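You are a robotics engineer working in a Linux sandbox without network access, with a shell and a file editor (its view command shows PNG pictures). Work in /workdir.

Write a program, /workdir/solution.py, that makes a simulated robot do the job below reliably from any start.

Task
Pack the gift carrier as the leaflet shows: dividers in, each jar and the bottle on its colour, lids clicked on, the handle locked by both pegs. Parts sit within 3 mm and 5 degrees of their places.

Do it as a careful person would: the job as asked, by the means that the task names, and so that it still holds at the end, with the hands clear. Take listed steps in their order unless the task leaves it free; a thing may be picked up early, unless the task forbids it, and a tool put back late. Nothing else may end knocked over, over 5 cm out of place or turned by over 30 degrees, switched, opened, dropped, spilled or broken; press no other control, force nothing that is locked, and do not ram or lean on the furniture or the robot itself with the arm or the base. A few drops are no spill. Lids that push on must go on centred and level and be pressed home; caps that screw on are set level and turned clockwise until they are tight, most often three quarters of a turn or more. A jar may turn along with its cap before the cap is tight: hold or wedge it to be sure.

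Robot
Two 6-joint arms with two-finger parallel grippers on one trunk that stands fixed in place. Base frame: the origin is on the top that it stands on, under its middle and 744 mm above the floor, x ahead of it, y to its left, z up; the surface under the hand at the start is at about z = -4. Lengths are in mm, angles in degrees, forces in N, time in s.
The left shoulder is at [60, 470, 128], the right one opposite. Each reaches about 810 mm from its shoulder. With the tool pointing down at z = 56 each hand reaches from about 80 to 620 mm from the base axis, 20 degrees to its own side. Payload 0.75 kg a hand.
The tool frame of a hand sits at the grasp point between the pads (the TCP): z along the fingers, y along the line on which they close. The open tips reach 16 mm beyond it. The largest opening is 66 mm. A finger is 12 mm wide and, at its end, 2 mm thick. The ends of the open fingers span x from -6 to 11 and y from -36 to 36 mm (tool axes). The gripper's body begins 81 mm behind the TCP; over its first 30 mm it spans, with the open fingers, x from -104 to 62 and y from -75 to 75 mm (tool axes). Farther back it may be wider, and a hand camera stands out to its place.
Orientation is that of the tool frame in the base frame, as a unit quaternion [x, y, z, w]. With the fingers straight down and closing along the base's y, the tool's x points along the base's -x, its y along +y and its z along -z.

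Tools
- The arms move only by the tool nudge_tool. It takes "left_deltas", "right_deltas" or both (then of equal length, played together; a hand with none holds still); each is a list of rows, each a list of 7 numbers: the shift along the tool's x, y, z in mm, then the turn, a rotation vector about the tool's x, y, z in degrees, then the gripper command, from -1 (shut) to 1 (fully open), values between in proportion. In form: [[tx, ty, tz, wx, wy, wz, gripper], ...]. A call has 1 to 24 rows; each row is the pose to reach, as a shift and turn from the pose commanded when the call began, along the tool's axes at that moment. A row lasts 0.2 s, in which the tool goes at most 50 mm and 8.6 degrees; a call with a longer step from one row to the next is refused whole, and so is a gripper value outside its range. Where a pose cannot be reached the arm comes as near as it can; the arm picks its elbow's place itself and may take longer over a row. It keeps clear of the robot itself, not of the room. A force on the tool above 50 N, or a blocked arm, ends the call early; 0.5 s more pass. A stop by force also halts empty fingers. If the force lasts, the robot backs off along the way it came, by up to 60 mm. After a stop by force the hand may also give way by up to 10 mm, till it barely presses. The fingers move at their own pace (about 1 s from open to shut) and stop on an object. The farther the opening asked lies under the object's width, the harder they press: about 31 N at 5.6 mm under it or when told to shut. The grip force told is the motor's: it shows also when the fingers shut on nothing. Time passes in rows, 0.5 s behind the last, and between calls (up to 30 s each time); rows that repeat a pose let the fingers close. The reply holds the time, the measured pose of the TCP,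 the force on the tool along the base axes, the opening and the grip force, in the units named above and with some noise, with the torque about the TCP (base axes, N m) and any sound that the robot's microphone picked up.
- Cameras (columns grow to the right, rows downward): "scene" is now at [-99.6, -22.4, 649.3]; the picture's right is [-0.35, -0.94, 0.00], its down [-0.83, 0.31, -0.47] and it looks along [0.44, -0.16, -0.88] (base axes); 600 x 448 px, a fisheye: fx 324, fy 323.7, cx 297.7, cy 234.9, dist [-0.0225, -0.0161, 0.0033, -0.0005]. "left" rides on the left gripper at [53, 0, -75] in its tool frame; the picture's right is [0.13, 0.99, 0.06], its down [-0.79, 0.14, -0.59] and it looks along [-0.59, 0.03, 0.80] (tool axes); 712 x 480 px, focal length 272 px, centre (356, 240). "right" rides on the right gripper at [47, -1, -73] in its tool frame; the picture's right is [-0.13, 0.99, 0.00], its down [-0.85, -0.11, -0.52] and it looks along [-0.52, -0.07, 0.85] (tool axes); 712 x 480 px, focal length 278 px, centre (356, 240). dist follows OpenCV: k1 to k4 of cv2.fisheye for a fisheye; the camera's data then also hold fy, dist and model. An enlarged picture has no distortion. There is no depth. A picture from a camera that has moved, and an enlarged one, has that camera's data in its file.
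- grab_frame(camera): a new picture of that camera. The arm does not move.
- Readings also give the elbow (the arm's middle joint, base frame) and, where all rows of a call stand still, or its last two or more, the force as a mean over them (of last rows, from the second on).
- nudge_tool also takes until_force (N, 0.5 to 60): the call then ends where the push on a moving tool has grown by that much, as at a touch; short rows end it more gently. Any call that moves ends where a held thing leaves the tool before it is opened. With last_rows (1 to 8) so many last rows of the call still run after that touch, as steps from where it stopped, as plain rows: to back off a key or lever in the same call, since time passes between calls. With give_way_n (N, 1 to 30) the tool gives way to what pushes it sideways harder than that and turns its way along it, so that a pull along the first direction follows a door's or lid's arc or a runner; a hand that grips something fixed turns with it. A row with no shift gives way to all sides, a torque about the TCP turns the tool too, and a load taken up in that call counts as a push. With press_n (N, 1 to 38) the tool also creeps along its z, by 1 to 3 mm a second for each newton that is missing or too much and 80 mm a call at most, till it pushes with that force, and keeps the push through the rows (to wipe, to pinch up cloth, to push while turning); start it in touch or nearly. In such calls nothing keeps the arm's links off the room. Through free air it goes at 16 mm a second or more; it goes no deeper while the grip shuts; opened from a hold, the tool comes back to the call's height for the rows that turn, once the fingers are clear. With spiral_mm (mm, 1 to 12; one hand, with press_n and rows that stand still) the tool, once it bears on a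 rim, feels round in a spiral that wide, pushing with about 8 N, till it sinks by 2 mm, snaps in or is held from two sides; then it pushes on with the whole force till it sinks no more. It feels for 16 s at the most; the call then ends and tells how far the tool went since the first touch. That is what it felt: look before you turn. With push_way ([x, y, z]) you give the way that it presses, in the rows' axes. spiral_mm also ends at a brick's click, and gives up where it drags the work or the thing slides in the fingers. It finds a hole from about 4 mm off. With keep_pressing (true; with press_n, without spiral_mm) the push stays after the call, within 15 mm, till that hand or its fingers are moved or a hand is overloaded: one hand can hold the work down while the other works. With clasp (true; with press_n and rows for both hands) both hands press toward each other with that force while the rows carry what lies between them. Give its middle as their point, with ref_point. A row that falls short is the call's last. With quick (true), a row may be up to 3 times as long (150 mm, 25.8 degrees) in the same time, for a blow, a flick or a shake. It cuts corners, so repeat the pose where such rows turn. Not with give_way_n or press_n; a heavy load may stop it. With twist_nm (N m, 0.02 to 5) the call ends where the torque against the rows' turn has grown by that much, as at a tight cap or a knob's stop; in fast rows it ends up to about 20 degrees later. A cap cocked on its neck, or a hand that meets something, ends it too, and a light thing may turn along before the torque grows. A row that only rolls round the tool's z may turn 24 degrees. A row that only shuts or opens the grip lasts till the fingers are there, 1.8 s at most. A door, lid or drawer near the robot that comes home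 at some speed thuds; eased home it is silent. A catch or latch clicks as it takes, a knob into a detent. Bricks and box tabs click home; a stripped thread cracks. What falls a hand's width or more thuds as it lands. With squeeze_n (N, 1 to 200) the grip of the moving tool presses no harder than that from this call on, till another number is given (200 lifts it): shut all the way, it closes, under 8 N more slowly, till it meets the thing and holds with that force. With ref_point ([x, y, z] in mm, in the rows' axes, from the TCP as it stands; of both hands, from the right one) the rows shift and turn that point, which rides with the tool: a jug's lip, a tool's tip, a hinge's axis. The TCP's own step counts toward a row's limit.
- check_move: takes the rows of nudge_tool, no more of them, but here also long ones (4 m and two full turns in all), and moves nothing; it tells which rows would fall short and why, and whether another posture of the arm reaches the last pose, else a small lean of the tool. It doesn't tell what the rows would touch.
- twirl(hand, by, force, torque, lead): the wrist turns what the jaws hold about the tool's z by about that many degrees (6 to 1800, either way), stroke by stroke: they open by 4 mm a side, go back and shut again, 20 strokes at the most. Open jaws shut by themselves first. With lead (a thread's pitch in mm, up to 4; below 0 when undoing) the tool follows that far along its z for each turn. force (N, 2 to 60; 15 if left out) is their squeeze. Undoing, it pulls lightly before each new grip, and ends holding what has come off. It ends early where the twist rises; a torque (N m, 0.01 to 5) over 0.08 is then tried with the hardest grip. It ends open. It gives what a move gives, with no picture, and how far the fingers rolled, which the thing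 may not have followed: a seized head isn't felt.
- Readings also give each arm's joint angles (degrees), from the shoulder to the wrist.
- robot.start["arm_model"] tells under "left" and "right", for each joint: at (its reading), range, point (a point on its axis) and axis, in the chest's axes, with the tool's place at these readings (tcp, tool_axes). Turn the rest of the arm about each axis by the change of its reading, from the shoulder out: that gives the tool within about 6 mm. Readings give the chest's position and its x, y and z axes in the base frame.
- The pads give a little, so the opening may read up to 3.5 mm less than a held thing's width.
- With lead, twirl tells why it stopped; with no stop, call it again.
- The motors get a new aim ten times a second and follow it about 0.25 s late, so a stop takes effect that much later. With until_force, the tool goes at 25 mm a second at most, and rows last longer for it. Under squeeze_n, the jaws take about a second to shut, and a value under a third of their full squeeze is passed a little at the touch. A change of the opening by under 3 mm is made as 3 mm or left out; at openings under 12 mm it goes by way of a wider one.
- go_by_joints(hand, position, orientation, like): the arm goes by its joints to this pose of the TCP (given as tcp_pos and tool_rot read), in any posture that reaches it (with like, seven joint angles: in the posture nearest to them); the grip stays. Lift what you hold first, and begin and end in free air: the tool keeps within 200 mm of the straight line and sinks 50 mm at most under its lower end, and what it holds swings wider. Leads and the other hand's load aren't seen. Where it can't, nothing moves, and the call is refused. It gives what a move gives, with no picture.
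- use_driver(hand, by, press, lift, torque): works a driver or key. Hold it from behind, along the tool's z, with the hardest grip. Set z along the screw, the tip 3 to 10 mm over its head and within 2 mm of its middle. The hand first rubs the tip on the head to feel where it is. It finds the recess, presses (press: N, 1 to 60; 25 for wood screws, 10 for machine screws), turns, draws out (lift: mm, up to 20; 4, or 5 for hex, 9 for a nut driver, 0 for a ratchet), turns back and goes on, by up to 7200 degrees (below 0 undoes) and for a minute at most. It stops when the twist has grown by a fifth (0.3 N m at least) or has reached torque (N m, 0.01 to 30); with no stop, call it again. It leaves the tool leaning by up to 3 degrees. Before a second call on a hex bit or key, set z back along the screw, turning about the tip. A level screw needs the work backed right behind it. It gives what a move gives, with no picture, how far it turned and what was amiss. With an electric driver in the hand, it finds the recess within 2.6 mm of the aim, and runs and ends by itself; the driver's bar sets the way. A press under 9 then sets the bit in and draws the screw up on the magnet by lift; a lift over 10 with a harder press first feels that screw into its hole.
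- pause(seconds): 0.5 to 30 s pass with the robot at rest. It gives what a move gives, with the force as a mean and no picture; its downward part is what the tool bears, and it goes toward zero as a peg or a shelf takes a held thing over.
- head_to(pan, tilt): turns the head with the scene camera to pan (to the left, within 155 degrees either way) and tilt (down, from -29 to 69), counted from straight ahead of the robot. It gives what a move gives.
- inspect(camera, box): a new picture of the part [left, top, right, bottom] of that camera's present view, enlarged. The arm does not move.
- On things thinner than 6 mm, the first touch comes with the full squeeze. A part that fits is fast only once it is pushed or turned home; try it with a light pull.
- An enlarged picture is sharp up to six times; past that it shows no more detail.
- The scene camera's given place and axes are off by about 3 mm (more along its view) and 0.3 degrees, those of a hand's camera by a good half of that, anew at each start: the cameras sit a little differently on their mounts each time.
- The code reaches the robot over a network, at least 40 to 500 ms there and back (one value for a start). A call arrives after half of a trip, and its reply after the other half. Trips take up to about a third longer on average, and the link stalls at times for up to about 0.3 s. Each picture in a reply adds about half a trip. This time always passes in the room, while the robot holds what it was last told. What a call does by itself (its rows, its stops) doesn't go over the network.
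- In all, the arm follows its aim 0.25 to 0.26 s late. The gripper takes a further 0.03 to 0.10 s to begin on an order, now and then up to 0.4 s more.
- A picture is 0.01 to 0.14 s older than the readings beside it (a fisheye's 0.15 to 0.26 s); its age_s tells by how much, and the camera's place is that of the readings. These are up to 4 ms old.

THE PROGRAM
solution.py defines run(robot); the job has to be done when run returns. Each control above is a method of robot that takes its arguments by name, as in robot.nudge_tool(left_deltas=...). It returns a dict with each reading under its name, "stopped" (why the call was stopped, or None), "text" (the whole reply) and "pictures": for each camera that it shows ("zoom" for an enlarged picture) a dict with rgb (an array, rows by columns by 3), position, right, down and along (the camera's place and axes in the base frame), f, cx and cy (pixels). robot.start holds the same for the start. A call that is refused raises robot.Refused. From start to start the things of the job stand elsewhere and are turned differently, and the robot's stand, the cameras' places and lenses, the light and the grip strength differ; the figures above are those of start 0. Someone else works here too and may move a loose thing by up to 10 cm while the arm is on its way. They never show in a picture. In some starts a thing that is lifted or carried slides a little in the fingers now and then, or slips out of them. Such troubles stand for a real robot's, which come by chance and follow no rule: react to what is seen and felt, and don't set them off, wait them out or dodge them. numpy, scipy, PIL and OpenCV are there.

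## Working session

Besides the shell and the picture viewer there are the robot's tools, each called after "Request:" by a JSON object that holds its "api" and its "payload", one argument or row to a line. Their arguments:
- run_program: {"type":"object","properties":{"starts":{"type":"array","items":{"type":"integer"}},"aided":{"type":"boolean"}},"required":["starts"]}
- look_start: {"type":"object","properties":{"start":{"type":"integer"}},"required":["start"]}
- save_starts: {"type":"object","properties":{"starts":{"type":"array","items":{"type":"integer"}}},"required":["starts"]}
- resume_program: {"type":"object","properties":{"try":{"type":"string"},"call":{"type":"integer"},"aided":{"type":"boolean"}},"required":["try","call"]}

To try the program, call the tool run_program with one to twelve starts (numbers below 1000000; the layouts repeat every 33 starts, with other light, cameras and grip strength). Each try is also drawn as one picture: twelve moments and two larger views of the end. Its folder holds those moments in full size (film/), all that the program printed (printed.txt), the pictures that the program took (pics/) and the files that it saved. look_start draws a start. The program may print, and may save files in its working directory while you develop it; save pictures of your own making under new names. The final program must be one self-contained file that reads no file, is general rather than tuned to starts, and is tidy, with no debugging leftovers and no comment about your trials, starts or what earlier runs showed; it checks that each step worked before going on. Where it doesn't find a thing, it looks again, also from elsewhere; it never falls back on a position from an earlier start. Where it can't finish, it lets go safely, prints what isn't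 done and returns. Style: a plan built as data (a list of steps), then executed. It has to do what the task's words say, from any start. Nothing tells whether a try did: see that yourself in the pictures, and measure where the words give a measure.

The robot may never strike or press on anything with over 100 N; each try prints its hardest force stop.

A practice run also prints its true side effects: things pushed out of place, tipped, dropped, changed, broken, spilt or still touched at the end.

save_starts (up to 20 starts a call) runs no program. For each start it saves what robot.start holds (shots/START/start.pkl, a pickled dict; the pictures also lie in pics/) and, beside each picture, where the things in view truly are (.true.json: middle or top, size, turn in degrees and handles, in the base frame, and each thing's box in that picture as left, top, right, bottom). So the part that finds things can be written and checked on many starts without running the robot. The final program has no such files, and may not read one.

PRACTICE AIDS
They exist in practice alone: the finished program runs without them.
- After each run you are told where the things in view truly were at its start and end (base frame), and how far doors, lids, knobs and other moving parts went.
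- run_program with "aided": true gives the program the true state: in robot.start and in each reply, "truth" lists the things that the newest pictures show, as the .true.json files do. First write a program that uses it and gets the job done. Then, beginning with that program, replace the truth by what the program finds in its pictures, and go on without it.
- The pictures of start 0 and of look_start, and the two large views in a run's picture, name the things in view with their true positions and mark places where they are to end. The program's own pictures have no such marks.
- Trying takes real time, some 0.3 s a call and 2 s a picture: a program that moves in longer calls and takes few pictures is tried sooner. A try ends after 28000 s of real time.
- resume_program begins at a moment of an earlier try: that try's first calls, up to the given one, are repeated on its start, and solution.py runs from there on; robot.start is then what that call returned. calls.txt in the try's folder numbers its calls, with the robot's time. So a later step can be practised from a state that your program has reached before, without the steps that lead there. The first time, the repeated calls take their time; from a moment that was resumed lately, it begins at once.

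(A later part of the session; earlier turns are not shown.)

```bash
cd /workdir && cp solution.py tmp/final_v3.py && rm -rf tmp/src_v9 && cp -r src tmp/src_v9 && sed -n 2225,2443p solution.py
```

```text
        return np.inf, np.inf
    middle = shift(*thing.shape.bounds().mean(0))
    miss = between(seat @ middle, thing.T @ middle)
    miss[2] = max(miss[2], 0)
    return norm(miss[:3]), norm(miss[3:])


# ---------------------------------------------------------------- the job

# A step puts a part of some kind (and hue), by a skill, at a seat that is given in the frame of the
# carrier or of the part of an earlier step. A step without a part checks all earlier ones.
Step = namedtuple("Step", "name kind skill seat on hue", defaults=(None,) * 5)
TRIES = 8
MISHAPS = (Setback, ValueError, IndexError, cv2.error)


def survey(robot, arms):
    """Find the carrier, learn the arms' errors from it, and then find all the parts."""
    scene = Scene(robot, arms)
    views = scene.overview()
    scene.find_carrier(views)
    scene.find_lacking(views, toppled=False)
    study_arms(scene, views)
    views, studied = scene.overview(), scene.carrier.T
    scene.follow_carrier(views)
    if norm(between(studied, scene.carrier.T)) > 2:
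        raise Setback("the carrier was moved while it was looked at")
    scene.things = [thing for thing in scene.things if thing.kind not in KINDS]
    scene.find_lacking(views, toppled=False)
    scene.find_rack(views)
    return scene, views


def make_plan(scene, views):
    """The steps of the leaflet, with the colours that the carrier's cells show."""
    def seat(x, y, z, yaw=0):
        return pose(rz(yaw), np.multiply((x, y, z), scene.scale))

    hues = {cell: scene.tint(views, scene.carrier, (band(10, [FLOOR + 0.4]) + (*cell, 0)) * scene.scale)[0]
            for cell in CELLS}
    blue = min(CELLS, key=lambda cell: abs(wrap(hues[cell] - KINDS["bottle"].hue)))
    cells = sorted((cell for cell in CELLS if cell != blue), key=lambda cell: cell[1] == blue[1])
    return [
        Step("long divider", "long divider", slot_in, seat(0, 0, FLOOR)),
        Step("short divider 1", "short divider", slot_in, seat(-30, 0, FLOOR, 90)),
        Step("short divider 2", "short divider", slot_in, seat(30, 0, FLOOR, 90)),
        *(Step(f"jar {i}", "jar", stand_in, seat(*cell, FLOOR), hue=hues[cell]) for i, cell in enumerate(cells, 1)),
        Step("bottle", "bottle", stand_in, seat(*blue, FLOOR)),
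        *(Step(f"lid {i}", "lid", click_on, seat(0, 0, LID_SEAT), on=f"jar {i}") for i in range(1, 6)),
        Step("check of the cells"),
        Step("handle", "handle", slot_in, seat(0, 0, 8)),
        Step("peg 1", "peg", pin_in, seat(1.7 - SOCKET_END, 0, PEG_HOLE - 8)),
        Step("peg 2", "peg", pin_in, seat(SOCKET_END - 1.7, 0, PEG_HOLE - 8, 180)),
        Step("last check"),
    ]


def search_table(scene):
    """Look, with the hands' cameras, for what the scene camera does not show."""
    for arm in scene.arms:
        for T in lookouts(scene, arm):
            if scene.lacking():
                travel(scene, arm, T)
                scene.find_lacking([arm.view()])


def choose(scene, step, plan, done):
    """The loose parts that would do for a step."""
    things = scene.loose(step.kind)
    if step.hue is not None and things:
        steps = [other for other in plan if other.kind == step.kind and other.name not in done]
        unlike = abs(wrap(np.subtract.outer([other.hue for other in steps], [thing.hue for thing in things])))
        things = [things[j] for i, j in zip(*linear_sum_assignment(unlike ** 2)) if steps[i] is step]
    if not things:
        raise Setback(f"no {step.kind} for it is to be seen")
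    return things


def verify(scene, things, done, arm=None):
    """Measure seated parts; the step of one that is off its place is to be done again.
    While the handle is not in the way, what stands loose in a cell is held to less than is allowed."""
    views = look_at_carrier(scene)
    for name, thing in list(done.items()):
        if thing in things and thing.parent is scene.carrier:
            miss, turn = measure(scene, views, thing, arm)
            strict = thing.kind in ("jar", "bottle") and "handle" not in done
            limit = min(WELL_PLACED + 0.2 * thing.doubts, MISS_ALLOWED) if strict else MISS_ALLOWED
            if miss > limit or turn > TURN_ALLOWED + TURN_DOUBT:
                thing.doubts += 1
                thing.attach(None)
                del done[name]
                raise Setback(f"{name} is {miss:.1f} mm and {turn:.1f} degrees off its place")


def perform(scene, step, plan, done):
    """Fetch the part of a step, seat it, and measure how it sits. A fall may have shifted what is packed."""
    seat = Frame(step.seat, done[step.on] if step.on else scene.carrier)
    for _ in range(6):
        things = [arm.held for arm in scene.arms if arm.held] or choose(scene, step, plan, done)
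        carry = next_carry(scene, things, seat.W)
        arm, thing = carry.arm, carry.thing
        take(scene, carry)
        if carry.place is None:
            break
        aloft = (carry.place @ carry.left)[2, 3] > scene.level + MEETING_HEIGHT - 1
        (hold_out if aloft else set_down)(scene, arm, carry.place)
    else:
        raise Setback(f"the {step.kind} gets no nearer to its place")
    if scene.shaken:
        verify(scene, scene.all("jar", "bottle"), done, arm)
        scene.shaken = bool(scene.lost)
    thing.seat = seat
    step.skill(scene, arm, seat)
    done[step.name] = thing
    verify(scene, thing.chain(), done, arm)


def review(scene, step, plan, done):
    """With the hands out of the way, measure all packed parts that are still in sight."""
    for arm in scene.arms:
        park(scene, arm)
    verify(scene, scene.all("jar", "bottle", "handle", "peg"), done)
    done[step.name] = None


def back_out(scene, arm):
    """Free a hand, with what it holds, from what it is close to."""
    with contextlib.suppress(Setback):
        check_hold(scene, arm)
    if not arm.held and arm.opening < arm.gap - 3:
        arm.fingers(arm.gap + ROOM_TO_LEAVE)
    out = way_out(scene, arm) if arm.held else retreat(arm.tool.T)
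    poses = [shift(*out * way) @ arm.tool.T for way in range(0, 55, 5)]
    free = scene.clearance(poses, arm.points(), [arm.tool], 5).argmax()
    if free:
        arm.glide(poses[free], 3, free=False)


def put_aside(scene, arm):
    """Put the held thing at a free place, upright if the hold allows it."""
    thing, near = arm.held, (200, 200 * SIDES[arm.side])
    hold = arm.hold._replace(T=inv(thing.W) @ arm.tool.T)
    for low, attitude, more in itertools.product((0, 15, 30), (UPRIGHT, KINDS[thing.kind].toppled), (0, 3, 7)):
        options = [(*reach_cost(scene, arm, thing, hold, place), place)
                   for place in free_places(scene, thing, near, 45, 6, attitude, low + more)]
        cost, grip, place = min(options, key=lambda option: option[0], default=(np.inf, None, None))
        if np.isfinite(cost):
            thing.T = thing.T @ hold.T @ inv(grip)
            return set_down(scene, arm, place)
    raise Setback(f"there is no room to set the {thing.kind} down")


def recover(scene):
    """After a setback: free the hands, and find out anew where everything is."""
    for arm in sorted(scene.arms, key=lambda arm: bool(arm.held)):
        back_out(scene, arm)
        park(scene, arm)
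        arm.go_home_by_joints()
        with contextlib.suppress(Setback):
            check_hold(scene, arm)
    views = scene.overview()
    scene.follow_carrier(views)
    scene.update(views)
    for arm in scene.arms:
        if arm.held:
            put_aside(scene, arm)
    search_table(scene)


def withdraw(scene, arm):
    """Leave a hand empty and out of the way; what cannot be put aside is set down where it is."""
    with contextlib.suppress(Setback):
        back_out(scene, arm)
        if arm.held:
            put_aside(scene, arm)
    if arm.held:
        arm.lower(shift(z=scene.level - arm.tool.T[2, 3]) @ arm.tool.T)
        let_go(scene, arm)
    park(scene, arm)


def execute(scene, plan, done):
    """Always work on the first step that is not done, till none is left or one has failed too often."""
    failures, upset = {step.name: 0 for step in plan}, bool(scene.lacking())
    while len(done) < len(plan) and max(failures.values()) < TRIES:
        step = next(step for step in plan if step.name not in done)
        try:
            if upset:
                recover(scene)
            (perform if step.kind else review)(scene, step, plan, done)
            upset = bool(scene.lost)
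        except MISHAPS as mishap:
            print(f"{step.name}: {mishap}")
            failures[step.name] += 1
            upset = True
    for arm in sorted(scene.arms, key=lambda arm: bool(arm.held)):
        try:
            withdraw(scene, arm)
        except MISHAPS as mishap:
            print(f"The {arm.side} hand is not parked: {mishap}")


def run(robot):
    arms = [Arm(robot, side) for side in SIDES]
    for _ in range(3):
        try:
            for arm in arms:
                arm.go_home_by_joints()
            scene, views = survey(robot, arms)
            break
        except MISHAPS as mishap:
            print(f"survey: {mishap}")
    else:
        print("Not done: the whole job, since the kit was not made out.")
        return
    plan, done = make_plan(scene, views), {}
    execute(scene, plan, done)
    left = [step.name for step in plan if step.name not in done]
    print("Not done: " + ", ".join(left) if left else "The carrier is packed and its handle is locked.")
```

Request:
{"api": "run_program", "payload": {
  "starts": [300,301,302,303,304,305,306,307,308,309,310,311],
  "aided": false
}}

```text
start 300: the program ran to its end; ended at 1068 s after 631 calls; force stops 0; side effects: none; picture: runs/056_start300/film.png
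truly, at the start (base frame, mm): gift carrier middle [219.0, 52.0, 18.0], turned -99.0 degrees; long divider middle [219.0, 261.0, 17.0], turned 71.0 degrees; short divider middle [184.0, 273.0, 17.0], turned 71.0 degrees; short divider middle [149.0, 285.0, 17.0], turned 71.0 degrees; star anise jar middle [232.0, -289.0, 26.0], turned 19.0 degrees; cinnamon jar middle [413.0, -235.0, 26.0], turned -88.0 degrees; cardamom jar middle [404.0, -305.0, 26.0], turned -67.0 degrees; clove jar middle [270.0, -183.0, 26.0], turned -109.0 degrees; coriander jar middle [358.0, -133.0, 26.0], turned 169.0 degrees; fish sauce bottle middle [365.0, -395.0, 41.0], turned 129.0 degrees; carrying handle middle [406.0, 67.0, 56.0], turned -103.0 degrees; locking peg middle [96.0, -189.0, 5.0], turned -65.0 degrees; locking peg middle [458.0, -15.0, 5.0], turned 89.0 degrees; jar lid middle [173.0, -135.0, 5.0], turned 90.0 degrees; jar lid middle [315.0, 293.0, 5.0], turned -123.0 degrees; jar lid middle [64.0, -233.0, 5.0], turned 69.0 degrees
truly, at the end (base frame, mm): gift carrier middle [219.0, 50.0, 18.0], turned -98.0 degrees; long divider middle [219.0, 50.0, 22.0], turned 82.0 degrees; short divider middle [216.0, 22.0, 22.0], turned -8.0 degrees; short divider middle [223.0, 77.0, 22.0], turned -8.0 degrees; star anise jar middle [199.0, 109.0, 35.0], turned 55.0 degrees; cinnamon jar middle [191.0, 54.0, 35.0], turned 1.0 degrees; cardamom jar middle [184.0, -2.0, 35.0], turned -60.0 degrees; clove jar middle [253.0, 99.0, 35.0], turned -79.0 degrees; coriander jar middle [239.0, -9.0, 35.0], turned 153.0 degrees; fish sauce bottle middle [247.0, 46.0, 50.0], turned 150.0 degrees; carrying handle middle [220.0, 50.0, 63.0], turned -98.0 degrees; locking peg middle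 [204.0, -58.0, 23.0], turned -98.0 degrees; locking peg middle [235.0, 158.0, 23.0], turned 82.0 degrees; jar lid middle [199.0, 109.0, 61.0], turned 100.0 degrees; jar lid middle [191.0, 54.0, 61.0], turned -147.0 degrees; jar lid middle [239.0, -9.0, 61.0], turned 17.0 degrees
The carrier is packed and its handle is locked.

start 301: the program ran to its end; ended at 1037 s after 671 calls; force stops 0; side effects: none; picture: runs/056_start301/film.png
truly, at the start (base frame, mm): gift carrier middle [291.0, 27.0, 18.0], turned -92.0 degrees; long divider middle [236.0, 258.0, 17.0], turned 108.0 degrees; short divider middle [198.0, 245.0, 17.0], turned 108.0 degrees; short divider middle [160.0, 232.0, 17.0], turned 108.0 degrees; star anise jar middle [387.0, -262.0, 27.0], turned 162.0 degrees; cinnamon jar middle [363.0, -155.0, 27.0], turned -86.0 degrees; clove jar middle [444.0, -361.0, 27.0], turned -59.0 degrees; cardamom jar middle [449.0, -186.0, 27.0], turned 42.0 degrees; coriander jar middle [271.0, -283.0, 27.0], turned -94.0 degrees; fish sauce bottle middle [212.0, -359.0, 43.0], turned -11.0 degrees; carrying handle middle [396.0, 200.0, 59.0], turned -83.0 degrees; locking peg middle [443.0, -75.0, 4.0], turned 61.0 degrees; locking peg middle [192.0, -188.0, 4.0], turned 102.0 degrees; jar lid middle [112.0, -66.0, 3.0], turned -55.0 degrees; jar lid middle [472.0, 386.0, 3.0], turned -91.0 degrees; jar lid middle [84.0, -296.0, 3.0], turned 173.0 degrees
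truly, at the end (base frame, mm): gift carrier middle [292.0, 24.0, 18.0], turned -92.0 degrees; long divider middle [292.0, 24.0, 23.0], turned 88.0 degrees; short divider middle [293.0, 54.0, 23.0], turned 178.0 degrees; short divider middle [291.0, -6.0, 23.0], turned -2.0 degrees; star anise jar middle [264.0, 86.0, 37.0], turned -163.0 degrees; cinnamon jar middle [262.0, 26.0, 37.0], turned -87.0 degrees; clove jar middle [260.0, -36.0, 37.0], turned -38.0 degrees; cardamom jar middle [324.0, 83.0, 37.0], turned 34.0 degrees; coriander jar middle [320.0, -37.0, 37.0], turned -96.0 degrees; fish sauce bottle middle [322.0, 23.0, 53.0], turned -110.0 degrees; carrying handle middle [292.0, 24.0, 67.0], turned -92.0 degrees; locking peg middle [295.0, 142.0, 23.0], turned 88.0 degrees; locking peg middle [288.0, -94.0, 23.0], turned -92.0 degrees; jar lid middle [260.0, -36.0, 65.0], turned -88.0 degrees; jar lid middle [262.0, 26.0, 65.0], turned -126.0 degrees; jar lid middle [320.0, -37.0, 65.0], turned 66.0 degrees
long divider: the left arm was stopped: stopped in row 6 (left hand): the held thing left the tool; the commanded pose is now the measured one
The carrier is packed and its handle is locked.

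start 302: the program ran to its end; ended at 951 s after 708 calls; force stops 0; side effects: none; picture: runs/056_start302/film.png
truly, at the start (base frame, mm): gift carrier middle [271.0, 44.0, 15.0], turned -87.0 degrees; long divider middle [311.0, 274.0, 14.0], turned 93.0 degrees; short divider middle [269.0, 272.0, 14.0], turned 93.0 degrees; short divider middle [228.0, 270.0, 14.0], turned 93.0 degrees; star anise jar middle [321.0, -198.0, 24.0], turned -74.0 degrees; cinnamon jar middle [410.0, -105.0, 24.0], turned -74.0 degrees; clove jar middle [319.0, -358.0, 24.0], turned 88.0 degrees; cardamom jar middle [464.0, -207.0, 24.0], turned -114.0 degrees; coriander jar middle [305.0, -125.0, 24.0], turned 22.0 degrees; fish sauce bottle middle [476.0, -316.0, 41.0], turned -32.0 degrees; carrying handle middle [377.0, 231.0, 58.0], turned -92.0 degrees; locking peg middle [208.0, -170.0, 0.0], turned 130.0 degrees; locking peg middle [216.0, -294.0, 0.0], turned 111.0 degrees; jar lid middle [111.0, 326.0, 0.0], turned 5.0 degrees; jar lid middle [237.0, -236.0, 0.0], turned 62.0 degrees; jar lid middle [186.0, 381.0, 0.0], turned -71.0 degrees
truly, at the end (base frame, mm): gift carrier middle [271.0, 43.0, 15.0], turned -87.0 degrees; long divider middle [271.0, 43.0, 20.0], turned 93.0 degrees; short divider middle [273.0, 11.0, 20.0], turned -177.0 degrees; short divider middle [270.0, 74.0, 20.0], turned -177.0 degrees; star anise jar middle [237.0, 104.0, 35.0], turned -48.0 degrees; cinnamon jar middle [240.0, 43.0, 35.0], turned -78.0 degrees; clove jar middle [243.0, -19.0, 35.0], turned 106.0 degrees; cardamom jar middle [300.0, 107.0, 35.0], turned -104.0 degrees; coriander jar middle [306.0, -18.0, 35.0], turned 11.0 degrees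; fish sauce bottle middle [302.0, 43.0, 51.0], turned -7.0 degrees; carrying handle middle [271.0, 44.0, 66.0], turned -87.0 degrees; locking peg middle [277.0, -80.0, 20.0], turned -87.0 degrees; locking peg middle [265.0, 166.0, 20.0], turned 93.0 degrees; jar lid middle [300.0, 107.0, 64.0], turned 99.0 degrees; jar lid middle [243.0, -19.0, 64.0], turned 70.0 degrees; jar lid middle [306.0, -18.0, 64.0], turned 176.0 degrees
The carrier is packed and its handle is locked.

start 303: the program ran to its end; ended at 1143 s after 681 calls; force stops 0; side effects: none; picture: runs/056_start303/film.png
truly, at the start (base frame, mm): gift carrier middle [183.0, 8.0, 15.0], turned -97.0 degrees; long divider middle [119.0, 264.0, 14.0], turned 80.0 degrees; short divider middle [82.0, 270.0, 14.0], turned 80.0 degrees; short divider middle [46.0, 277.0, 14.0], turned 80.0 degrees; star anise jar middle [206.0, -184.0, 24.0], turned -91.0 degrees; cinnamon jar middle [169.0, -250.0, 24.0], turned -155.0 degrees; cardamom jar middle [327.0, -386.0, 24.0], turned -111.0 degrees; clove jar middle [294.0, -168.0, 24.0], turned -101.0 degrees; coriander jar middle [207.0, -382.0, 24.0], turned 81.0 degrees; fish sauce bottle middle [371.0, -298.0, 38.0], turned 175.0 degrees; carrying handle middle [365.0, 138.0, 53.0], turned -81.0 degrees; locking peg middle [292.0, -18.0, 2.0], turned -63.0 degrees; locking peg middle [137.0, -139.0, 2.0], turned 112.0 degrees; jar lid middle [24.0, -153.0, 2.0], turned -102.0 degrees; jar lid middle [221.0, 384.0, 2.0], turned 23.0 degrees; jar lid middle [23.0, -272.0, 2.0], turned -73.0 degrees
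truly, at the end (base frame, mm): gift carrier middle [183.0, 9.0, 15.0], turned -97.0 degrees; long divider middle [183.0, 9.0, 20.0], turned 83.0 degrees; short divider middle [181.0, -20.0, 20.0], turned 173.0 degrees; short divider middle [187.0, 36.0, 20.0], turned 173.0 degrees; star anise jar middle [162.0, 67.0, 33.0], turned -31.0 degrees; cinnamon jar middle [155.0, 12.0, 33.0], turned -109.0 degrees; cardamom jar middle [149.0, -43.0, 33.0], turned -86.0 degrees; clove jar middle [218.0, 61.0, 33.0], turned -115.0 degrees; coriander jar middle [205.0, -50.0, 33.0], turned 91.0 degrees; fish sauce bottle middle [211.0, 5.0, 48.0], turned -177.0 degrees; carrying handle middle [183.0, 9.0, 61.0], turned -97.0 degrees; locking peg middle [170.0, -100.0, 20.0], turned -97.0 degrees; locking peg middle [197.0, 118.0, 20.0], turned 83.0 degrees; jar lid middle [205.0, -50.0, 59.0], turned -139.0 degrees; jar lid middle [218.0, 61.0, 59.0], turned 90.0 degrees; jar lid middle [155.0, 12.0, 59.0], turned -41.0 degrees
jar 2: the right arm was stopped: stopped in row 7 (right hand): the held thing left the tool; the commanded pose is now the measured one
The carrier is packed and its handle is locked.

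start 304: the program ran to its end; ended at 864 s after 644 calls; force stops 0; side effects: none; picture: runs/056_start304/film.png
truly, at the start (base frame, mm): gift carrier middle [261.0, -2.0, 11.0], turned -93.0 degrees; long divider middle [233.0, 274.0, 10.0], turned 54.0 degrees; short divider middle [203.0, 296.0, 10.0], turned 54.0 degrees; short divider middle [173.0, 317.0, 10.0], turned 54.0 degrees; star anise jar middle [345.0, -402.0, 19.0], turned 146.0 degrees; cinnamon jar middle [314.0, -230.0, 19.0], turned -133.0 degrees; clove jar middle [279.0, -320.0, 19.0], turned -20.0 degrees; cardamom jar middle [469.0, -202.0, 19.0], turned -11.0 degrees; coriander jar middle [367.0, -202.0, 19.0], turned -170.0 degrees; fish sauce bottle middle [445.0, -329.0, 34.0], turned -74.0 degrees; carrying handle middle [397.0, 128.0, 49.0], turned -88.0 degrees; locking peg middle [154.0, -222.0, -2.0], turned -78.0 degrees; locking peg middle [453.0, -136.0, -2.0], turned -80.0 degrees; jar lid middle [258.0, 476.0, -2.0], turned -107.0 degrees; jar lid middle [224.0, -219.0, -2.0], turned 162.0 degrees; jar lid middle [114.0, -278.0, -2.0], turned -58.0 degrees
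truly, at the end (base frame, mm): gift carrier middle [261.0, -2.0, 11.0], turned -93.0 degrees; long divider middle [261.0, -2.0, 15.0], turned 87.0 degrees; short divider middle [260.0, -30.0, 15.0], turned 177.0 degrees; short divider middle [263.0, 25.0, 15.0], turned -3.0 degrees; star anise jar middle [237.0, 56.0, 28.0], turned 173.0 degrees; cinnamon jar middle [233.0, 0.0, 28.0], turned -128.0 degrees; clove jar middle [231.0, -56.0, 28.0], turned -8.0 degrees; cardamom jar middle [292.0, 52.0, 28.0], turned -15.0 degrees; coriander jar middle [286.0, -59.0, 28.0], turned -164.0 degrees; fish sauce bottle middle [288.0, -4.0, 43.0], turned -55.0 degrees; carrying handle middle [261.0, -2.0, 56.0], turned -93.0 degrees; locking peg middle [255.0, -111.0, 16.0], turned -93.0 degrees; locking peg middle [267.0, 107.0, 16.0], turned 87.0 degrees; jar lid middle [237.0, 56.0, 54.0], turned -129.0 degrees; jar lid middle [231.0, -56.0, 54.0], turned 144.0 degrees; jar lid middle [292.0, 52.0, 54.0], turned 164.0 degrees
jar 5: the jar is not where it was seen
The carrier is packed and its handle is locked.

start 305: the program ran to its end; ended at 1098 s after 672 calls; force stops 1, the hardest at 57 N; side effects: none; picture: runs/056_start305/film.png
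truly, at the start (base frame, mm): gift carrier middle [326.0, 40.0, 20.0], turned -96.0 degrees; long divider middle [365.0, 280.0, 19.0], turned 83.0 degrees; short divider middle [325.0, 285.0, 19.0], turned 83.0 degrees; short divider middle [284.0, 290.0, 19.0], turned 83.0 degrees; star anise jar middle [402.0, -291.0, 30.0], turned -113.0 degrees; cinnamon jar middle [265.0, -323.0, 30.0], turned -89.0 degrees; cardamom jar middle [378.0, -205.0, 30.0], turned -88.0 degrees; clove jar middle [325.0, -141.0, 30.0], turned -160.0 degrees; coriander jar middle [488.0, -257.0, 30.0], turned -90.0 degrees; fish sauce bottle middle [306.0, -237.0, 46.0], turned 7.0 degrees; carrying handle middle [432.0, 155.0, 62.0], turned -83.0 degrees; locking peg middle [135.0, -82.0, 6.0], turned 154.0 degrees; locking peg middle [433.0, -74.0, 6.0], turned -156.0 degrees; jar lid middle [258.0, 384.0, 6.0], turned -100.0 degrees; jar lid middle [241.0, -155.0, 6.0], turned -75.0 degrees; jar lid middle [104.0, -171.0, 6.0], turned -135.0 degrees
truly, at the end (base frame, mm): gift carrier middle [327.0, 52.0, 20.0], turned -95.0 degrees; long divider middle [327.0, 52.0, 25.0], turned 85.0 degrees; short divider middle [330.0, 82.0, 25.0], turned 175.0 degrees; short divider middle [325.0, 21.0, 25.0], turned 175.0 degrees; star anise jar middle [302.0, 116.0, 40.0], turned -80.0 degrees; cinnamon jar middle [296.0, 55.0, 40.0], turned -95.0 degrees; cardamom jar middle [291.0, -6.0, 40.0], turned -85.0 degrees; clove jar middle [364.0, 111.0, 40.0], turned -89.0 degrees; coriander jar middle [351.0, -12.0, 40.0], turned -81.0 degrees; fish sauce bottle middle [356.0, 49.0, 56.0], turned 3.0 degrees; carrying handle middle [327.0, 53.0, 71.0], turned -95.0 degrees; locking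 peg middle [316.0, -69.0, 26.0], turned -95.0 degrees; locking peg middle [338.0, 173.0, 26.0], turned 85.0 degrees; jar lid middle [296.0, 55.0, 68.0], turned -135.0 degrees; jar lid middle [291.0, -6.0, 68.0], turned -79.0 degrees; jar lid middle [351.0, -12.0, 68.0], turned 172.0 degrees
jar 5: the left arm was stopped: stopped in row 10 (left hand): the force on the tool passed its limit at 57 N (the readings are from after the stop); the commanded pose is now the measured one
lid 4: the lid is not where it was seen
The carrier is packed and its handle is locked.

start 306: the program ran to its end; ended at 888 s after 625 calls; force stops 0; side effects: none; picture: runs/056_start306/film.png
truly, at the start (base frame, mm): gift carrier middle [273.0, 31.0, 16.0], turned -85.0 degrees; long divider middle [339.0, 266.0, 15.0], turned 79.0 degrees; short divider middle [300.0, 274.0, 15.0], turned 79.0 degrees; short divider middle [261.0, 281.0, 15.0], turned 79.0 degrees; star anise jar middle [448.0, -347.0, 25.0], turned -86.0 degrees; cinnamon jar middle [175.0, -246.0, 25.0], turned 16.0 degrees; clove jar middle [295.0, -179.0, 25.0], turned 9.0 degrees; cardamom jar middle [312.0, -297.0, 25.0], turned -93.0 degrees; coriander jar middle [426.0, -223.0, 25.0], turned -153.0 degrees; fish sauce bottle middle [353.0, -251.0, 41.0], turned 22.0 degrees; carrying handle middle [424.0, 153.0, 57.0], turned -100.0 degrees; locking peg middle [195.0, 415.0, 2.0], turned 21.0 degrees; locking peg middle [240.0, -195.0, 2.0], turned 17.0 degrees; jar lid middle [142.0, -165.0, 1.0], turned 58.0 degrees; jar lid middle [502.0, 304.0, 1.0], turned -93.0 degrees; jar lid middle [172.0, -345.0, 1.0], turned -69.0 degrees
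truly, at the end (base frame, mm): gift carrier middle [274.0, 29.0, 16.0], turned -85.0 degrees; long divider middle [274.0, 29.0, 21.0], turned 95.0 degrees; short divider middle [277.0, -1.0, 21.0], turned -175.0 degrees; short divider middle [272.0, 58.0, 21.0], turned -175.0 degrees; star anise jar middle [238.0, 86.0, 35.0], turned -67.0 degrees; cinnamon jar middle [244.0, 27.0, 35.0], turned -7.0 degrees; clove jar middle [249.0, -34.0, 35.0], turned 6.0 degrees; cardamom jar middle [298.0, 91.0, 35.0], turned -114.0 degrees; coriander jar middle [309.0, -29.0, 35.0], turned -141.0 degrees; fish sauce bottle middle [303.0, 31.0, 51.0], turned 34.0 degrees; carrying handle middle [274.0, 30.0, 65.0], turned -85.0 degrees; locking peg middle [263.0, 147.0, 21.0], turned 95.0 degrees; locking peg middle [284.0, -89.0, 21.0], turned -85.0 degrees; jar lid middle [244.0, 27.0, 63.0], turned 32.0 degrees; jar lid middle [309.0, -29.0, 63.0], turned -122.0 degrees; jar lid middle [298.0, 91.0, 63.0], turned 176.0 degrees
jar 5: the jar is not where it was seen
The carrier is packed and its handle is locked.

start 307: the program ran to its end; ended at 1014 s after 695 calls; force stops 0; side effects: none; picture: runs/056_start307/film.png
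truly, at the start (base frame, mm): gift carrier middle [271.0, 23.0, 12.0], turned -94.0 degrees; long divider middle [330.0, 243.0, 11.0], turned 114.0 degrees; short divider middle [294.0, 227.0, 11.0], turned 114.0 degrees; short divider middle [258.0, 211.0, 11.0], turned 114.0 degrees; star anise jar middle [333.0, -141.0, 21.0], turned -103.0 degrees; cinnamon jar middle [331.0, -214.0, 21.0], turned 177.0 degrees; clove jar middle [310.0, -327.0, 21.0], turned 112.0 degrees; cardamom jar middle [229.0, -329.0, 21.0], turned 30.0 degrees; coriander jar middle [406.0, -355.0, 21.0], turned -35.0 degrees; fish sauce bottle middle [458.0, -255.0, 36.0], turned -63.0 degrees; carrying handle middle [417.0, 158.0, 52.0], turned -95.0 degrees; locking peg middle [241.0, 404.0, -2.0], turned 159.0 degrees; locking peg middle [151.0, -248.0, -2.0], turned -121.0 degrees; jar lid middle [115.0, -108.0, -2.0], turned -64.0 degrees; jar lid middle [204.0, 457.0, -2.0], turned -49.0 degrees; jar lid middle [188.0, -466.0, -2.0], turned -120.0 degrees
truly, at the end (base frame, mm): gift carrier middle [272.0, 22.0, 12.0], turned -94.0 degrees; long divider middle [272.0, 22.0, 17.0], turned 86.0 degrees; short divider middle [270.0, -7.0, 17.0], turned 176.0 degrees; short divider middle [273.0, 52.0, 17.0], turned 177.0 degrees; star anise jar middle [246.0, 82.0, 30.0], turned -114.0 degrees; cinnamon jar middle [242.0, 24.0, 30.0], turned 175.0 degrees; clove jar middle [239.0, -35.0, 30.0], turned 123.0 degrees; cardamom jar middle [304.0, 79.0, 30.0], turned 27.0 degrees; coriander jar middle [296.0, -38.0, 30.0], turned -16.0 degrees; fish sauce bottle middle [300.0, 20.0, 46.0], turned -51.0 degrees; carrying handle middle [271.0, 22.0, 60.0], turned -94.0 degrees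; locking peg middle [279.0, 138.0, 17.0], turned 86.0 degrees; locking peg middle [264.0, -93.0, 17.0], turned -94.0 degrees; jar lid middle [242.0, 24.0, 58.0], turned -94.0 degrees; jar lid middle [296.0, -38.0, 58.0], turned 157.0 degrees; jar lid middle [304.0, 79.0, 58.0], turned 49.0 degrees
check of the cells: jar 5 is 2.5 mm and 0.0 degrees off its place
The carrier is packed and its handle is locked.

start 308: the program ran to its end; ended at 1055 s after 629 calls; force stops 0; side effects: none; picture: runs/056_start308/film.png
truly, at the start (base frame, mm): gift carrier middle [286.0, 71.0, 11.0], turned -104.0 degrees; long divider middle [374.0, 271.0, 10.0], turned 73.0 degrees; short divider middle [338.0, 282.0, 10.0], turned 73.0 degrees; short divider middle [302.0, 293.0, 10.0], turned 73.0 degrees; star anise jar middle [361.0, -352.0, 19.0], turned -158.0 degrees; cinnamon jar middle [390.0, -231.0, 19.0], turned 120.0 degrees; clove jar middle [320.0, -217.0, 19.0], turned -68.0 degrees; cardamom jar middle [206.0, -345.0, 19.0], turned 170.0 degrees; coriander jar middle [326.0, -118.0, 19.0], turned 110.0 degrees; fish sauce bottle middle [410.0, -147.0, 34.0], turned 71.0 degrees; carrying handle middle [440.0, 203.0, 49.0], turned -104.0 degrees; locking peg middle [200.0, 297.0, -2.0], turned -30.0 degrees; locking peg middle [361.0, 387.0, -2.0], turned -135.0 degrees; jar lid middle [178.0, -102.0, -3.0], turned -76.0 degrees; jar lid middle [145.0, -176.0, -3.0], turned -169.0 degrees; jar lid middle [65.0, -214.0, -3.0], turned -62.0 degrees
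truly, at the end (base frame, mm): gift carrier middle [286.0, 71.0, 11.0], turned -104.0 degrees; long divider middle [286.0, 70.0, 16.0], turned 76.0 degrees; short divider middle [279.0, 43.0, 16.0], turned -14.0 degrees; short divider middle [293.0, 97.0, 16.0], turned 166.0 degrees; star anise jar middle [272.0, 133.0, 29.0], turned -115.0 degrees; cinnamon jar middle [258.0, 78.0, 29.0], turned 158.0 degrees; clove jar middle [245.0, 21.0, 29.0], turned -90.0 degrees; cardamom jar middle [327.0, 118.0, 29.0], turned 50.0 degrees; coriander jar middle [300.0, 7.0, 29.0], turned 88.0 degrees; fish sauce bottle middle [314.0, 64.0, 44.0], turned 131.0 degrees; carrying handle middle [286.0, 71.0, 57.0], turned -104.0 degrees; locking peg middle [313.0, 178.0, 16.0], turned 76.0 degrees; locking peg middle [259.0, -37.0, 16.0], turned -104.0 degrees; jar lid middle [258.0, 78.0, 55.0], turned -61.0 degrees; jar lid middle [245.0, 21.0, 55.0], turned 161.0 degrees; jar lid middle [300.0, 7.0, 55.0], turned -122.0 degrees
The carrier is packed and its handle is locked.

start 309: the program ran to its end; ended at 930 s after 711 calls; force stops 0; side effects: none; picture: runs/056_start309/film.png
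truly, at the start (base frame, mm): gift carrier middle [304.0, -9.0, 23.0], turned -89.0 degrees; long divider middle [182.0, 182.0, 22.0], turned 69.0 degrees; short divider middle [141.0, 198.0, 22.0], turned 69.0 degrees; short divider middle [101.0, 213.0, 22.0], turned 69.0 degrees; star anise jar middle [472.0, -194.0, 33.0], turned -92.0 degrees; cinnamon jar middle [406.0, -410.0, 33.0], turned -29.0 degrees; cardamom jar middle [320.0, -379.0, 33.0], turned 103.0 degrees; clove jar middle [324.0, -186.0, 33.0], turned -5.0 degrees; coriander jar middle [401.0, -191.0, 33.0], turned -89.0 degrees; fish sauce bottle middle [308.0, -308.0, 50.0], turned -46.0 degrees; carrying handle middle [481.0, 159.0, 67.0], turned -101.0 degrees; locking peg middle [323.0, 200.0, 8.0], turned -137.0 degrees; locking peg middle [147.0, -325.0, 8.0], turned 169.0 degrees; jar lid middle [136.0, -188.0, 8.0], turned 37.0 degrees; jar lid middle [190.0, -266.0, 8.0], turned -78.0 degrees; jar lid middle [206.0, 438.0, 8.0], turned -176.0 degrees
truly, at the end (base frame, mm): gift carrier middle [304.0, -9.0, 23.0], turned -89.0 degrees; long divider middle [304.0, -8.0, 29.0], turned 91.0 degrees; short divider middle [306.0, -41.0, 29.0], turned 1.0 degrees; short divider middle [303.0, 23.0, 29.0], turned 1.0 degrees; star anise jar middle [272.0, 57.0, 44.0], turned -82.0 degrees; cinnamon jar middle [272.0, -10.0, 44.0], turned 11.0 degrees; cardamom jar middle [274.0, -75.0, 44.0], turned 90.0 degrees; clove jar middle [335.0, 57.0, 44.0], turned 4.0 degrees; coriander jar middle [338.0, -72.0, 44.0], turned -80.0 degrees; fish sauce bottle middle [337.0, -9.0, 61.0], turned -36.0 degrees; carrying handle middle [305.0, -9.0, 76.0], turned -89.0 degrees; locking peg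 middle [307.0, -136.0, 29.0], turned -89.0 degrees; locking peg middle [302.0, 119.0, 29.0], turned 91.0 degrees; jar lid middle [272.0, -10.0, 74.0], turned 8.0 degrees; jar lid middle [274.0, -75.0, 74.0], turned -77.0 degrees; jar lid middle [338.0, -72.0, 74.0], turned -86.0 degrees
The carrier is packed and its handle is locked.

start 310: the program ran to its end; ended at 941 s after 640 calls; force stops 0; side effects: none; picture: runs/056_start310/film.png
truly, at the start (base frame, mm): gift carrier middle [264.0, 17.0, 19.0], turned 96.0 degrees; long divider middle [342.0, 277.0, 18.0], turned 75.0 degrees; short divider middle [304.0, 287.0, 18.0], turned 75.0 degrees; short divider middle [265.0, 297.0, 18.0], turned 75.0 degrees; star anise jar middle [378.0, -193.0, 27.0], turned -102.0 degrees; cinnamon jar middle [275.0, -354.0, 27.0], turned -42.0 degrees; cardamom jar middle [291.0, -155.0, 27.0], turned 140.0 degrees; clove jar middle [484.0, -167.0, 27.0], turned 39.0 degrees; coriander jar middle [461.0, -262.0, 27.0], turned -146.0 degrees; fish sauce bottle middle [355.0, -408.0, 43.0], turned -146.0 degrees; carrying handle middle [384.0, 208.0, 59.0], turned -101.0 degrees; locking peg middle [284.0, 416.0, 5.0], turned 148.0 degrees; locking peg middle [163.0, 389.0, 5.0], turned -3.0 degrees; jar lid middle [94.0, -36.0, 4.0], turned 42.0 degrees; jar lid middle [209.0, -211.0, 4.0], turned -64.0 degrees; jar lid middle [199.0, -287.0, 4.0], turned -37.0 degrees
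truly, at the end (base frame, mm): gift carrier middle [264.0, 17.0, 19.0], turned 96.0 degrees; long divider middle [264.0, 17.0, 24.0], turned 96.0 degrees; short divider middle [261.0, 46.0, 24.0], turned 6.0 degrees; short divider middle [268.0, -14.0, 24.0], turned -174.0 degrees; star anise jar middle [301.0, -41.0, 37.0], turned -88.0 degrees; cinnamon jar middle [294.0, 18.0, 37.0], turned -21.0 degrees; cardamom jar middle [287.0, 79.0, 37.0], turned 146.0 degrees; clove jar middle [241.0, -47.0, 37.0], turned 53.0 degrees; coriander jar middle [228.0, 70.0, 37.0], turned -117.0 degrees; fish sauce bottle middle [234.0, 13.0, 53.0], turned -95.0 degrees; carrying handle middle [264.0, 17.0, 67.0], turned -84.0 degrees; locking peg middle [276.0, -100.0, 24.0], turned -84.0 degrees; locking peg middle [251.0, 133.0, 24.0], turned 96.0 degrees; jar lid middle [294.0, 18.0, 65.0], turned 49.0 degrees; jar lid middle [228.0, 70.0, 65.0], turned -53.0 degrees; jar lid middle [301.0, -41.0, 65.0], turned -30.0 degrees
The carrier is packed and its handle is locked.

start 311: the program ran to its end; ended at 810 s after 621 calls; force stops 0; side effects: none; picture: runs/056_start311/film.png
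truly, at the start (base frame, mm): gift carrier middle [268.0, 5.0, 15.0], turned -97.0 degrees; long divider middle [306.0, 219.0, 14.0], turned 84.0 degrees; short divider middle [268.0, 223.0, 14.0], turned 84.0 degrees; short divider middle [231.0, 227.0, 14.0], turned 84.0 degrees; star anise jar middle [367.0, -247.0, 24.0], turned -120.0 degrees; cinnamon jar middle [281.0, -334.0, 24.0], turned -132.0 degrees; clove jar middle [382.0, -147.0, 24.0], turned -30.0 degrees; cardamom jar middle [280.0, -224.0, 24.0], turned -155.0 degrees; coriander jar middle [225.0, -174.0, 24.0], turned -85.0 degrees; fish sauce bottle middle [168.0, -378.0, 39.0], turned 145.0 degrees; carrying handle middle [396.0, 133.0, 54.0], turned -107.0 degrees; locking peg middle [100.0, 295.0, 2.0], turned 138.0 degrees; locking peg middle [322.0, 360.0, 2.0], turned 112.0 degrees; jar lid middle [101.0, -107.0, 2.0], turned -110.0 degrees; jar lid middle [189.0, -285.0, 2.0], turned -89.0 degrees; jar lid middle [88.0, -286.0, 2.0], turned 5.0 degrees
truly, at the end (base frame, mm): gift carrier middle [268.0, 5.0, 15.0], turned -97.0 degrees; long divider middle [269.0, 4.0, 20.0], turned 84.0 degrees; short divider middle [265.0, -24.0, 20.0], turned 173.0 degrees; short divider middle [271.0, 32.0, 20.0], turned 173.0 degrees; star anise jar middle [246.0, 63.0, 33.0], turned -112.0 degrees; cinnamon jar middle [240.0, 8.0, 33.0], turned -131.0 degrees; clove jar middle [234.0, -49.0, 33.0], turned -44.0 degrees; cardamom jar middle [303.0, 57.0, 33.0], turned -162.0 degrees; coriander jar middle [289.0, -56.0, 33.0], turned -114.0 degrees; fish sauce bottle middle [297.0, 2.0, 48.0], turned -87.0 degrees; carrying handle middle [269.0, 4.0, 61.0], turned -97.0 degrees; locking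 peg middle [282.0, 115.0, 20.0], turned 83.0 degrees; locking peg middle [255.0, -106.0, 20.0], turned -97.0 degrees; jar lid middle [240.0, 8.0, 59.0], turned -161.0 degrees; jar lid middle [234.0, -49.0, 59.0], turned -111.0 degrees; jar lid middle [289.0, -56.0, 59.0], turned -32.0 degrees
The carrier is packed and its handle is locked.
```

```bash
cd /workdir && cat > meas.py <<'EOF'
import numpy as np
def report(D):
  for s,(c,dv,js,h,pg) in D.items():
    a=np.radians(c[3]);R=np.array([[np.cos(a),np.sin(a)],[-np.sin(a),np.cos(a)]]);o=np.array(c[:2],float)
    # carrier's heading from the pegs (less rounding)
    d=np.subtract(pg[0][:2],pg[1][:2]); a2=np.arctan2(d[1],d[0]); 
    if np.cos(a2-a)<0: a2+=np.pi
    R=np.array([[np.cos(a2),np.sin(a2)],[-np.sin(a2),np.cos(a2)]])
    L=lambda p:R@(np.array(p[:2])-o)
    k2=np.hypot(*d)/238
    e=[min(np.hypot(*(L(j)-np.array([x,y])*k2)) for x in(-60,0,60) for y in(-30,30)) for j in js]
    ed=[np.hypot(*L(dv[0]))]+[min(np.hypot(*(L(p)-np.array([x,0])*k2)) for x in (-30,30)) for p in dv[1:]]
    ep=[min(np.hypot(*(L(p)-np.array([x,0])*k2)) for x in (-119,119)) for p in pg]
    kj=np.mean([abs(L(j)[0]) for j in js if abs(L(j)[0])>30])/60
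    ang=lambda t:(t-c[3]+45)%90-45
    print(s,'k peg %.3f jar %.3f'%(k2,kj),'jars',np.round(e,1),'div',np.round(ed,1),[ang(d[3]) for d in dv],'handle %.1f'%np.hypot(*L(h)),ang(h[3]),'dz %.1f'%((h[2]-c[2])/k2),'pegs',np.round(ep,1),[ang(p[3]) for p in pg])
EOF
cat > m56.py <<'EOF'
from meas import report
report({
300:((219,50,18,-98),[(219,50,22,82),(216,22,22,-8),(223,77,22,-8)],[(199,109),(191,54),(184,-2),(253,99),(239,-9),(247,46)],(220,50,63,-98),[(204,-58,23,-98),(235,158,23,82)]),
301:((292,24,18,-92),[(292,24,23,88),(293,54,23,178),(291,-6,23,-2)],[(264,86),(262,26),(260,-36),(324,83),(320,-37),(322,23)],(292,24,67,-92),[(295,142,23,88),(288,-94,23,-92)]),
302:((271,43,15,-87),[(271,43,20,93),(273,11,20,-177),(270,74,20,-177)],[(237,104),(240,43),(243,-19),(300,107),(306,-18),(302,43)],(271,44,66,-87),[(277,-80,20,-87),(265,166,20,93)]),
303:((183,9,15,-97),[(183,9,20,83),(181,-20,20,173),(187,36,20,173)],[(162,67),(155,12),(149,-43),(218,61),(205,-50),(211,5)],(183,9,61,-97),[(170,-100,20,-97),(197,118,20,83)]),
304:((261,-2,11,-93),[(261,-2,15,87),(260,-30,15,177),(263,25,15,-3)],[(237,56),(233,0),(231,-56),(292,52),(286,-59),(288,-4)],(261,-2,56,-93),[(255,-111,16,-93),(267,107,16,87)]),
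305:((327,52,20,-95),[(327,52,25,85),(330,82,25,175),(325,21,25,175)],[(302,116),(296,55),(291,-6),(364,111),(351,-12),(356,49)],(327,53,71,-95),[(316,-69,26,-95),(338,173,26,85)]),
306:((274,29,16,-85),[(274,29,21,95),(277,-1,21,-175),(272,58,21,-175)],[(238,86),(244,27),(249,-34),(298,91),(309,-29),(303,31)],(274,30,65,-85),[(263,147,21,95),(284,-89,21,-85)]),
307:((272,22,12,-94),[(272,22,17,86),(270,-7,17,176),(273,52,17,177)],[(246,82),(242,24),(239,-35),(304,79),(296,-38),(300,20)],(271,22,60,-94),[(279,138,17,86),(264,-93,17,-94)]),
308:((286,71,11,-104),[(286,70,16,76),(279,43,16,-14),(293,97,16,166)],[(272,133),(258,78),(245,21),(327,118),(300,7),(314,64)],(286,71,57,-104),[(313,178,16,76),(259,-37,16,-104)]),
309:((304,-9,23,-89),[(304,-8,29,91),(306,-41,29,1),(303,23,29,1)],[(272,57),(272,-10),(274,-75),(335,57),(338,-72),(337,-9)],(305,-9,76,-89),[(307,-136,29,-89),(302,119,29,91)]),
310:((264,17,19,96),[(264,17,24,96),(261,46,24,6),(268,-14,24,-174)],[(301,-41),(294,18),(287,79),(241,-47),(228,70),(234,13)],(264,17,67,-84),[(276,-100,24,-84),(251,133,24,96)]),
311:((268,5,15,-97),[(269,4,20,84),(265,-24,20,173),(271,32,20,173)],[(246,63),(240,8),(234,-49),(303,57),(289,-56),(297,2)],(269,4,61,-97),[(282,115,20,83),(255,-106,20,-97)]),
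})
EOF
python3 m56.py; ls runs/056_start305 runs/056_start305/film; grep -n -i -B12 -A12 "limit" runs/056_start305/calls.txt | cut -c1-260 | head -60
```

```text
300 k peg 0.917 jar 0.920 jars [0.9 0.8 1.5 1.9 0.9 0.8] div [0.  1.2 0.2] [0, 0, 0] handle 1.0 0 dz 49.1 pegs [0.5 0.5] [0, 0]
301 k peg 0.992 jar 1.009 jars [1.6 1.1 1.5 0.6 0.6 0.3] div [0.  0.3 0.3] [0, 0, 0] handle 0.0 0 dz 49.4 pegs [0.5 0.5] [0, 0]
302 k peg 1.035 jar 1.035 jars [0.5 1.5 1.5 1.1 1.1 1.5] div [0.  1.1 0.5] [0, 0, 0] handle 1.0 0 dz 49.3 pegs [0. 0.] [0, 0]
303 k peg 0.923 jar 0.927 jars [0.5 0.7 0.5 0.8 1.5 0.8] div [0.  2.1 0.8] [0, 0, 0] handle 0.0 0 dz 49.8 pegs [0.5 0.5] [0, 0]
304 k peg 0.917 jar 0.931 jars [1.6 0.7 0.7 0.7 0.8 0.7] div [0.  0.7 0.7] [0, 0, 0] handle 0.0 0 dz 49.1 pegs [0. 0.] [0, 0]
305 k peg 1.021 jar 1.026 jars [0.2 0.5 0.2 1.2 1.  1.5] div [0.  0.6 0.9] [0, 0, 0] handle 1.0 0 dz 50.0 pegs [0. 0.] [0, 0]
306 k peg 0.996 jar 1.004 jars [1.  0.7 1.  0.5 1.2 1. ] div [0.  0.4 1. ] [0, 0, 0] handle 1.0 0 dz 49.2 pegs [0.5 0.5] [0, 0]
307 k peg 0.973 jar 0.977 jars [0.7 0.9 0.7 1.1 1.3 1.1] div [0.  0.2 1.3] [0, 0, 1] handle 1.0 0 dz 49.4 pegs [0.7 0.7] [0, 0]
308 k peg 0.931 jar 0.956 jars [1.1 0.9 2.6 0.5 3.  0.9] div [1.  0.9 1.1] [0, 0, 0] handle 0.0 0 dz 49.4 pegs [0.5 0.5] [0, 0]
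309 k peg 1.072 jar 1.088 jars [2.7 0.4 1.4 1.1 0.9 1.1] div [1.  1.4 0.4] [0, 0, 0] handle 1.0 0 dz 49.5 pegs [0.7 0.7] [0, 0]
310 k peg 0.985 jar 0.994 jars [2.8 2.2 0.1 2.1 2.6 1.1] div [0.  0.4 1.8] [0, 0, 0] handle 0.0 0 dz 48.8 pegs [0.7 0.7] [0, 0]
311 k peg 0.935 jar 0.944 jars [1.5 0.4 1.8 0.5 1.9 1.2] div [1.4 1.2 0.9] [1, 0, 0] handle 1.4 0 dz 49.2 pegs [0.7 0.7] [0, 0]
runs/056_start305:
calls.txt
film
film.png
pics
printed.txt
solution.py

runs/056_start305/film:
00_0s.png
01_56s.png
02_85s.png
03_129s.png
04_193s.png
05_270s.png
06_340s.png
07_480s.png
08_664s.png
09_871s.png
10_967s.png
11_1098s.png
```

View /workdir/runs/056_start305/film.png

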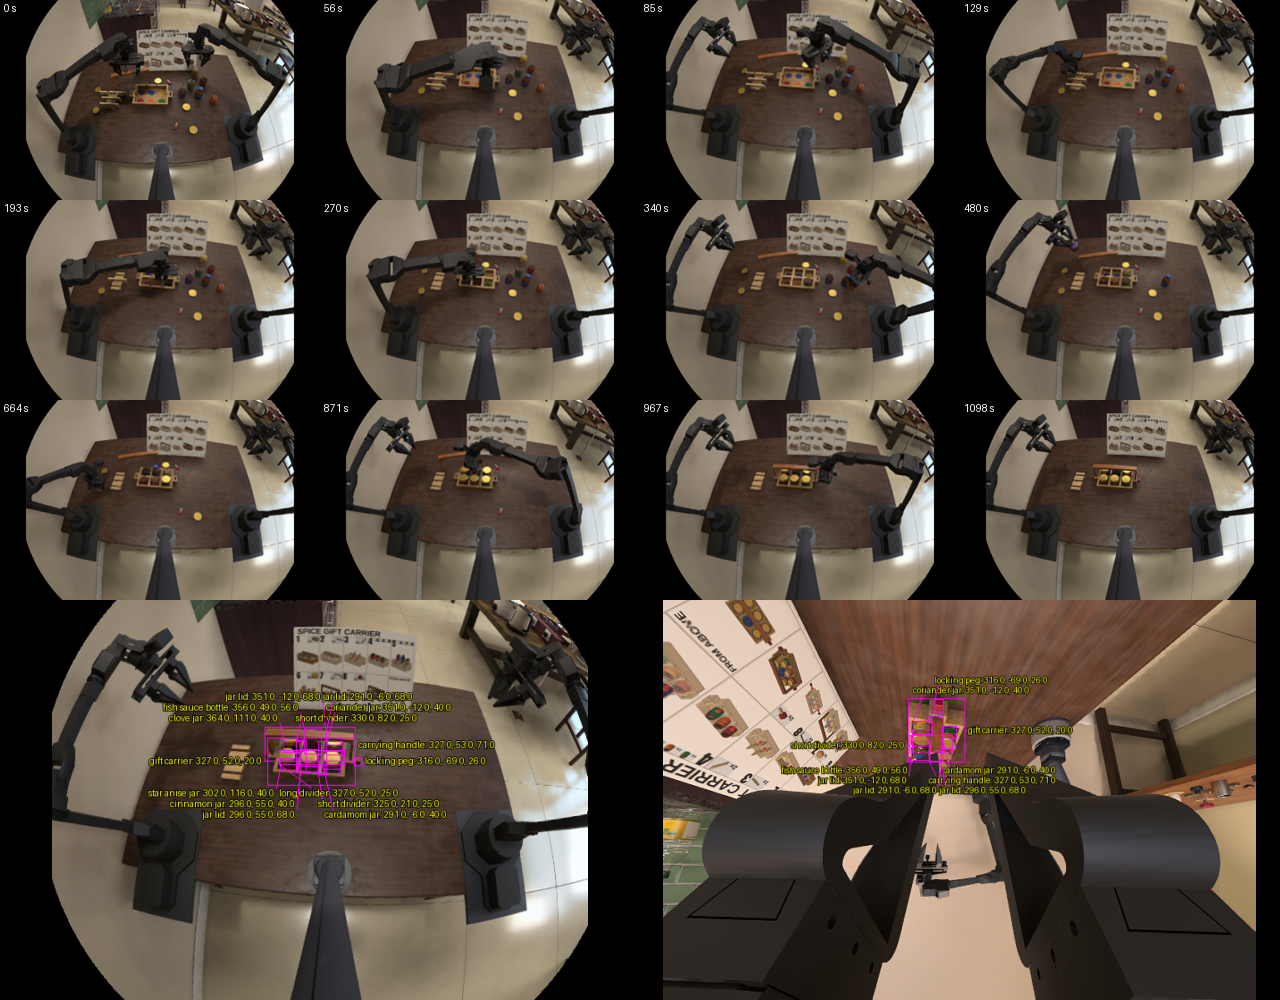

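Request:
{"api": "save_starts", "payload": {
  "starts": [300,301,302,303,304,305,306,307,308,309,310,311]
}}

```text
shots/300: start.pkl, pics/000_scene.true.json, pics/000_right.true.json, pics/000_left.true.json
shots/301: start.pkl, pics/000_scene.true.json, pics/000_right.true.json, pics/000_left.true.json
shots/302: start.pkl, pics/000_scene.true.json, pics/000_right.true.json, pics/000_left.true.json
shots/303: start.pkl, pics/000_scene.true.json, pics/000_right.true.json, pics/000_left.true.json
shots/304: start.pkl, pics/000_scene.true.json, pics/000_right.true.json, pics/000_left.true.json
shots/305: start.pkl, pics/000_scene.true.json, pics/000_right.true.json, pics/000_left.true.json
shots/306: start.pkl, pics/000_scene.true.json, pics/000_right.true.json, pics/000_left.true.json
shots/307: start.pkl, pics/000_scene.true.json, pics/000_right.true.json, pics/000_left.true.json
shots/308: start.pkl, pics/000_scene.true.json, pics/000_right.true.json, pics/000_left.true.json
shots/309: start.pkl, pics/000_scene.true.json, pics/000_right.true.json, pics/000_left.true.json
shots/310: start.pkl, pics/000_scene.true.json, pics/000_right.true.json, pics/000_left.true.json
shots/311: start.pkl, pics/000_scene.true.json, pics/000_right.true.json, pics/000_left.true.json
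```

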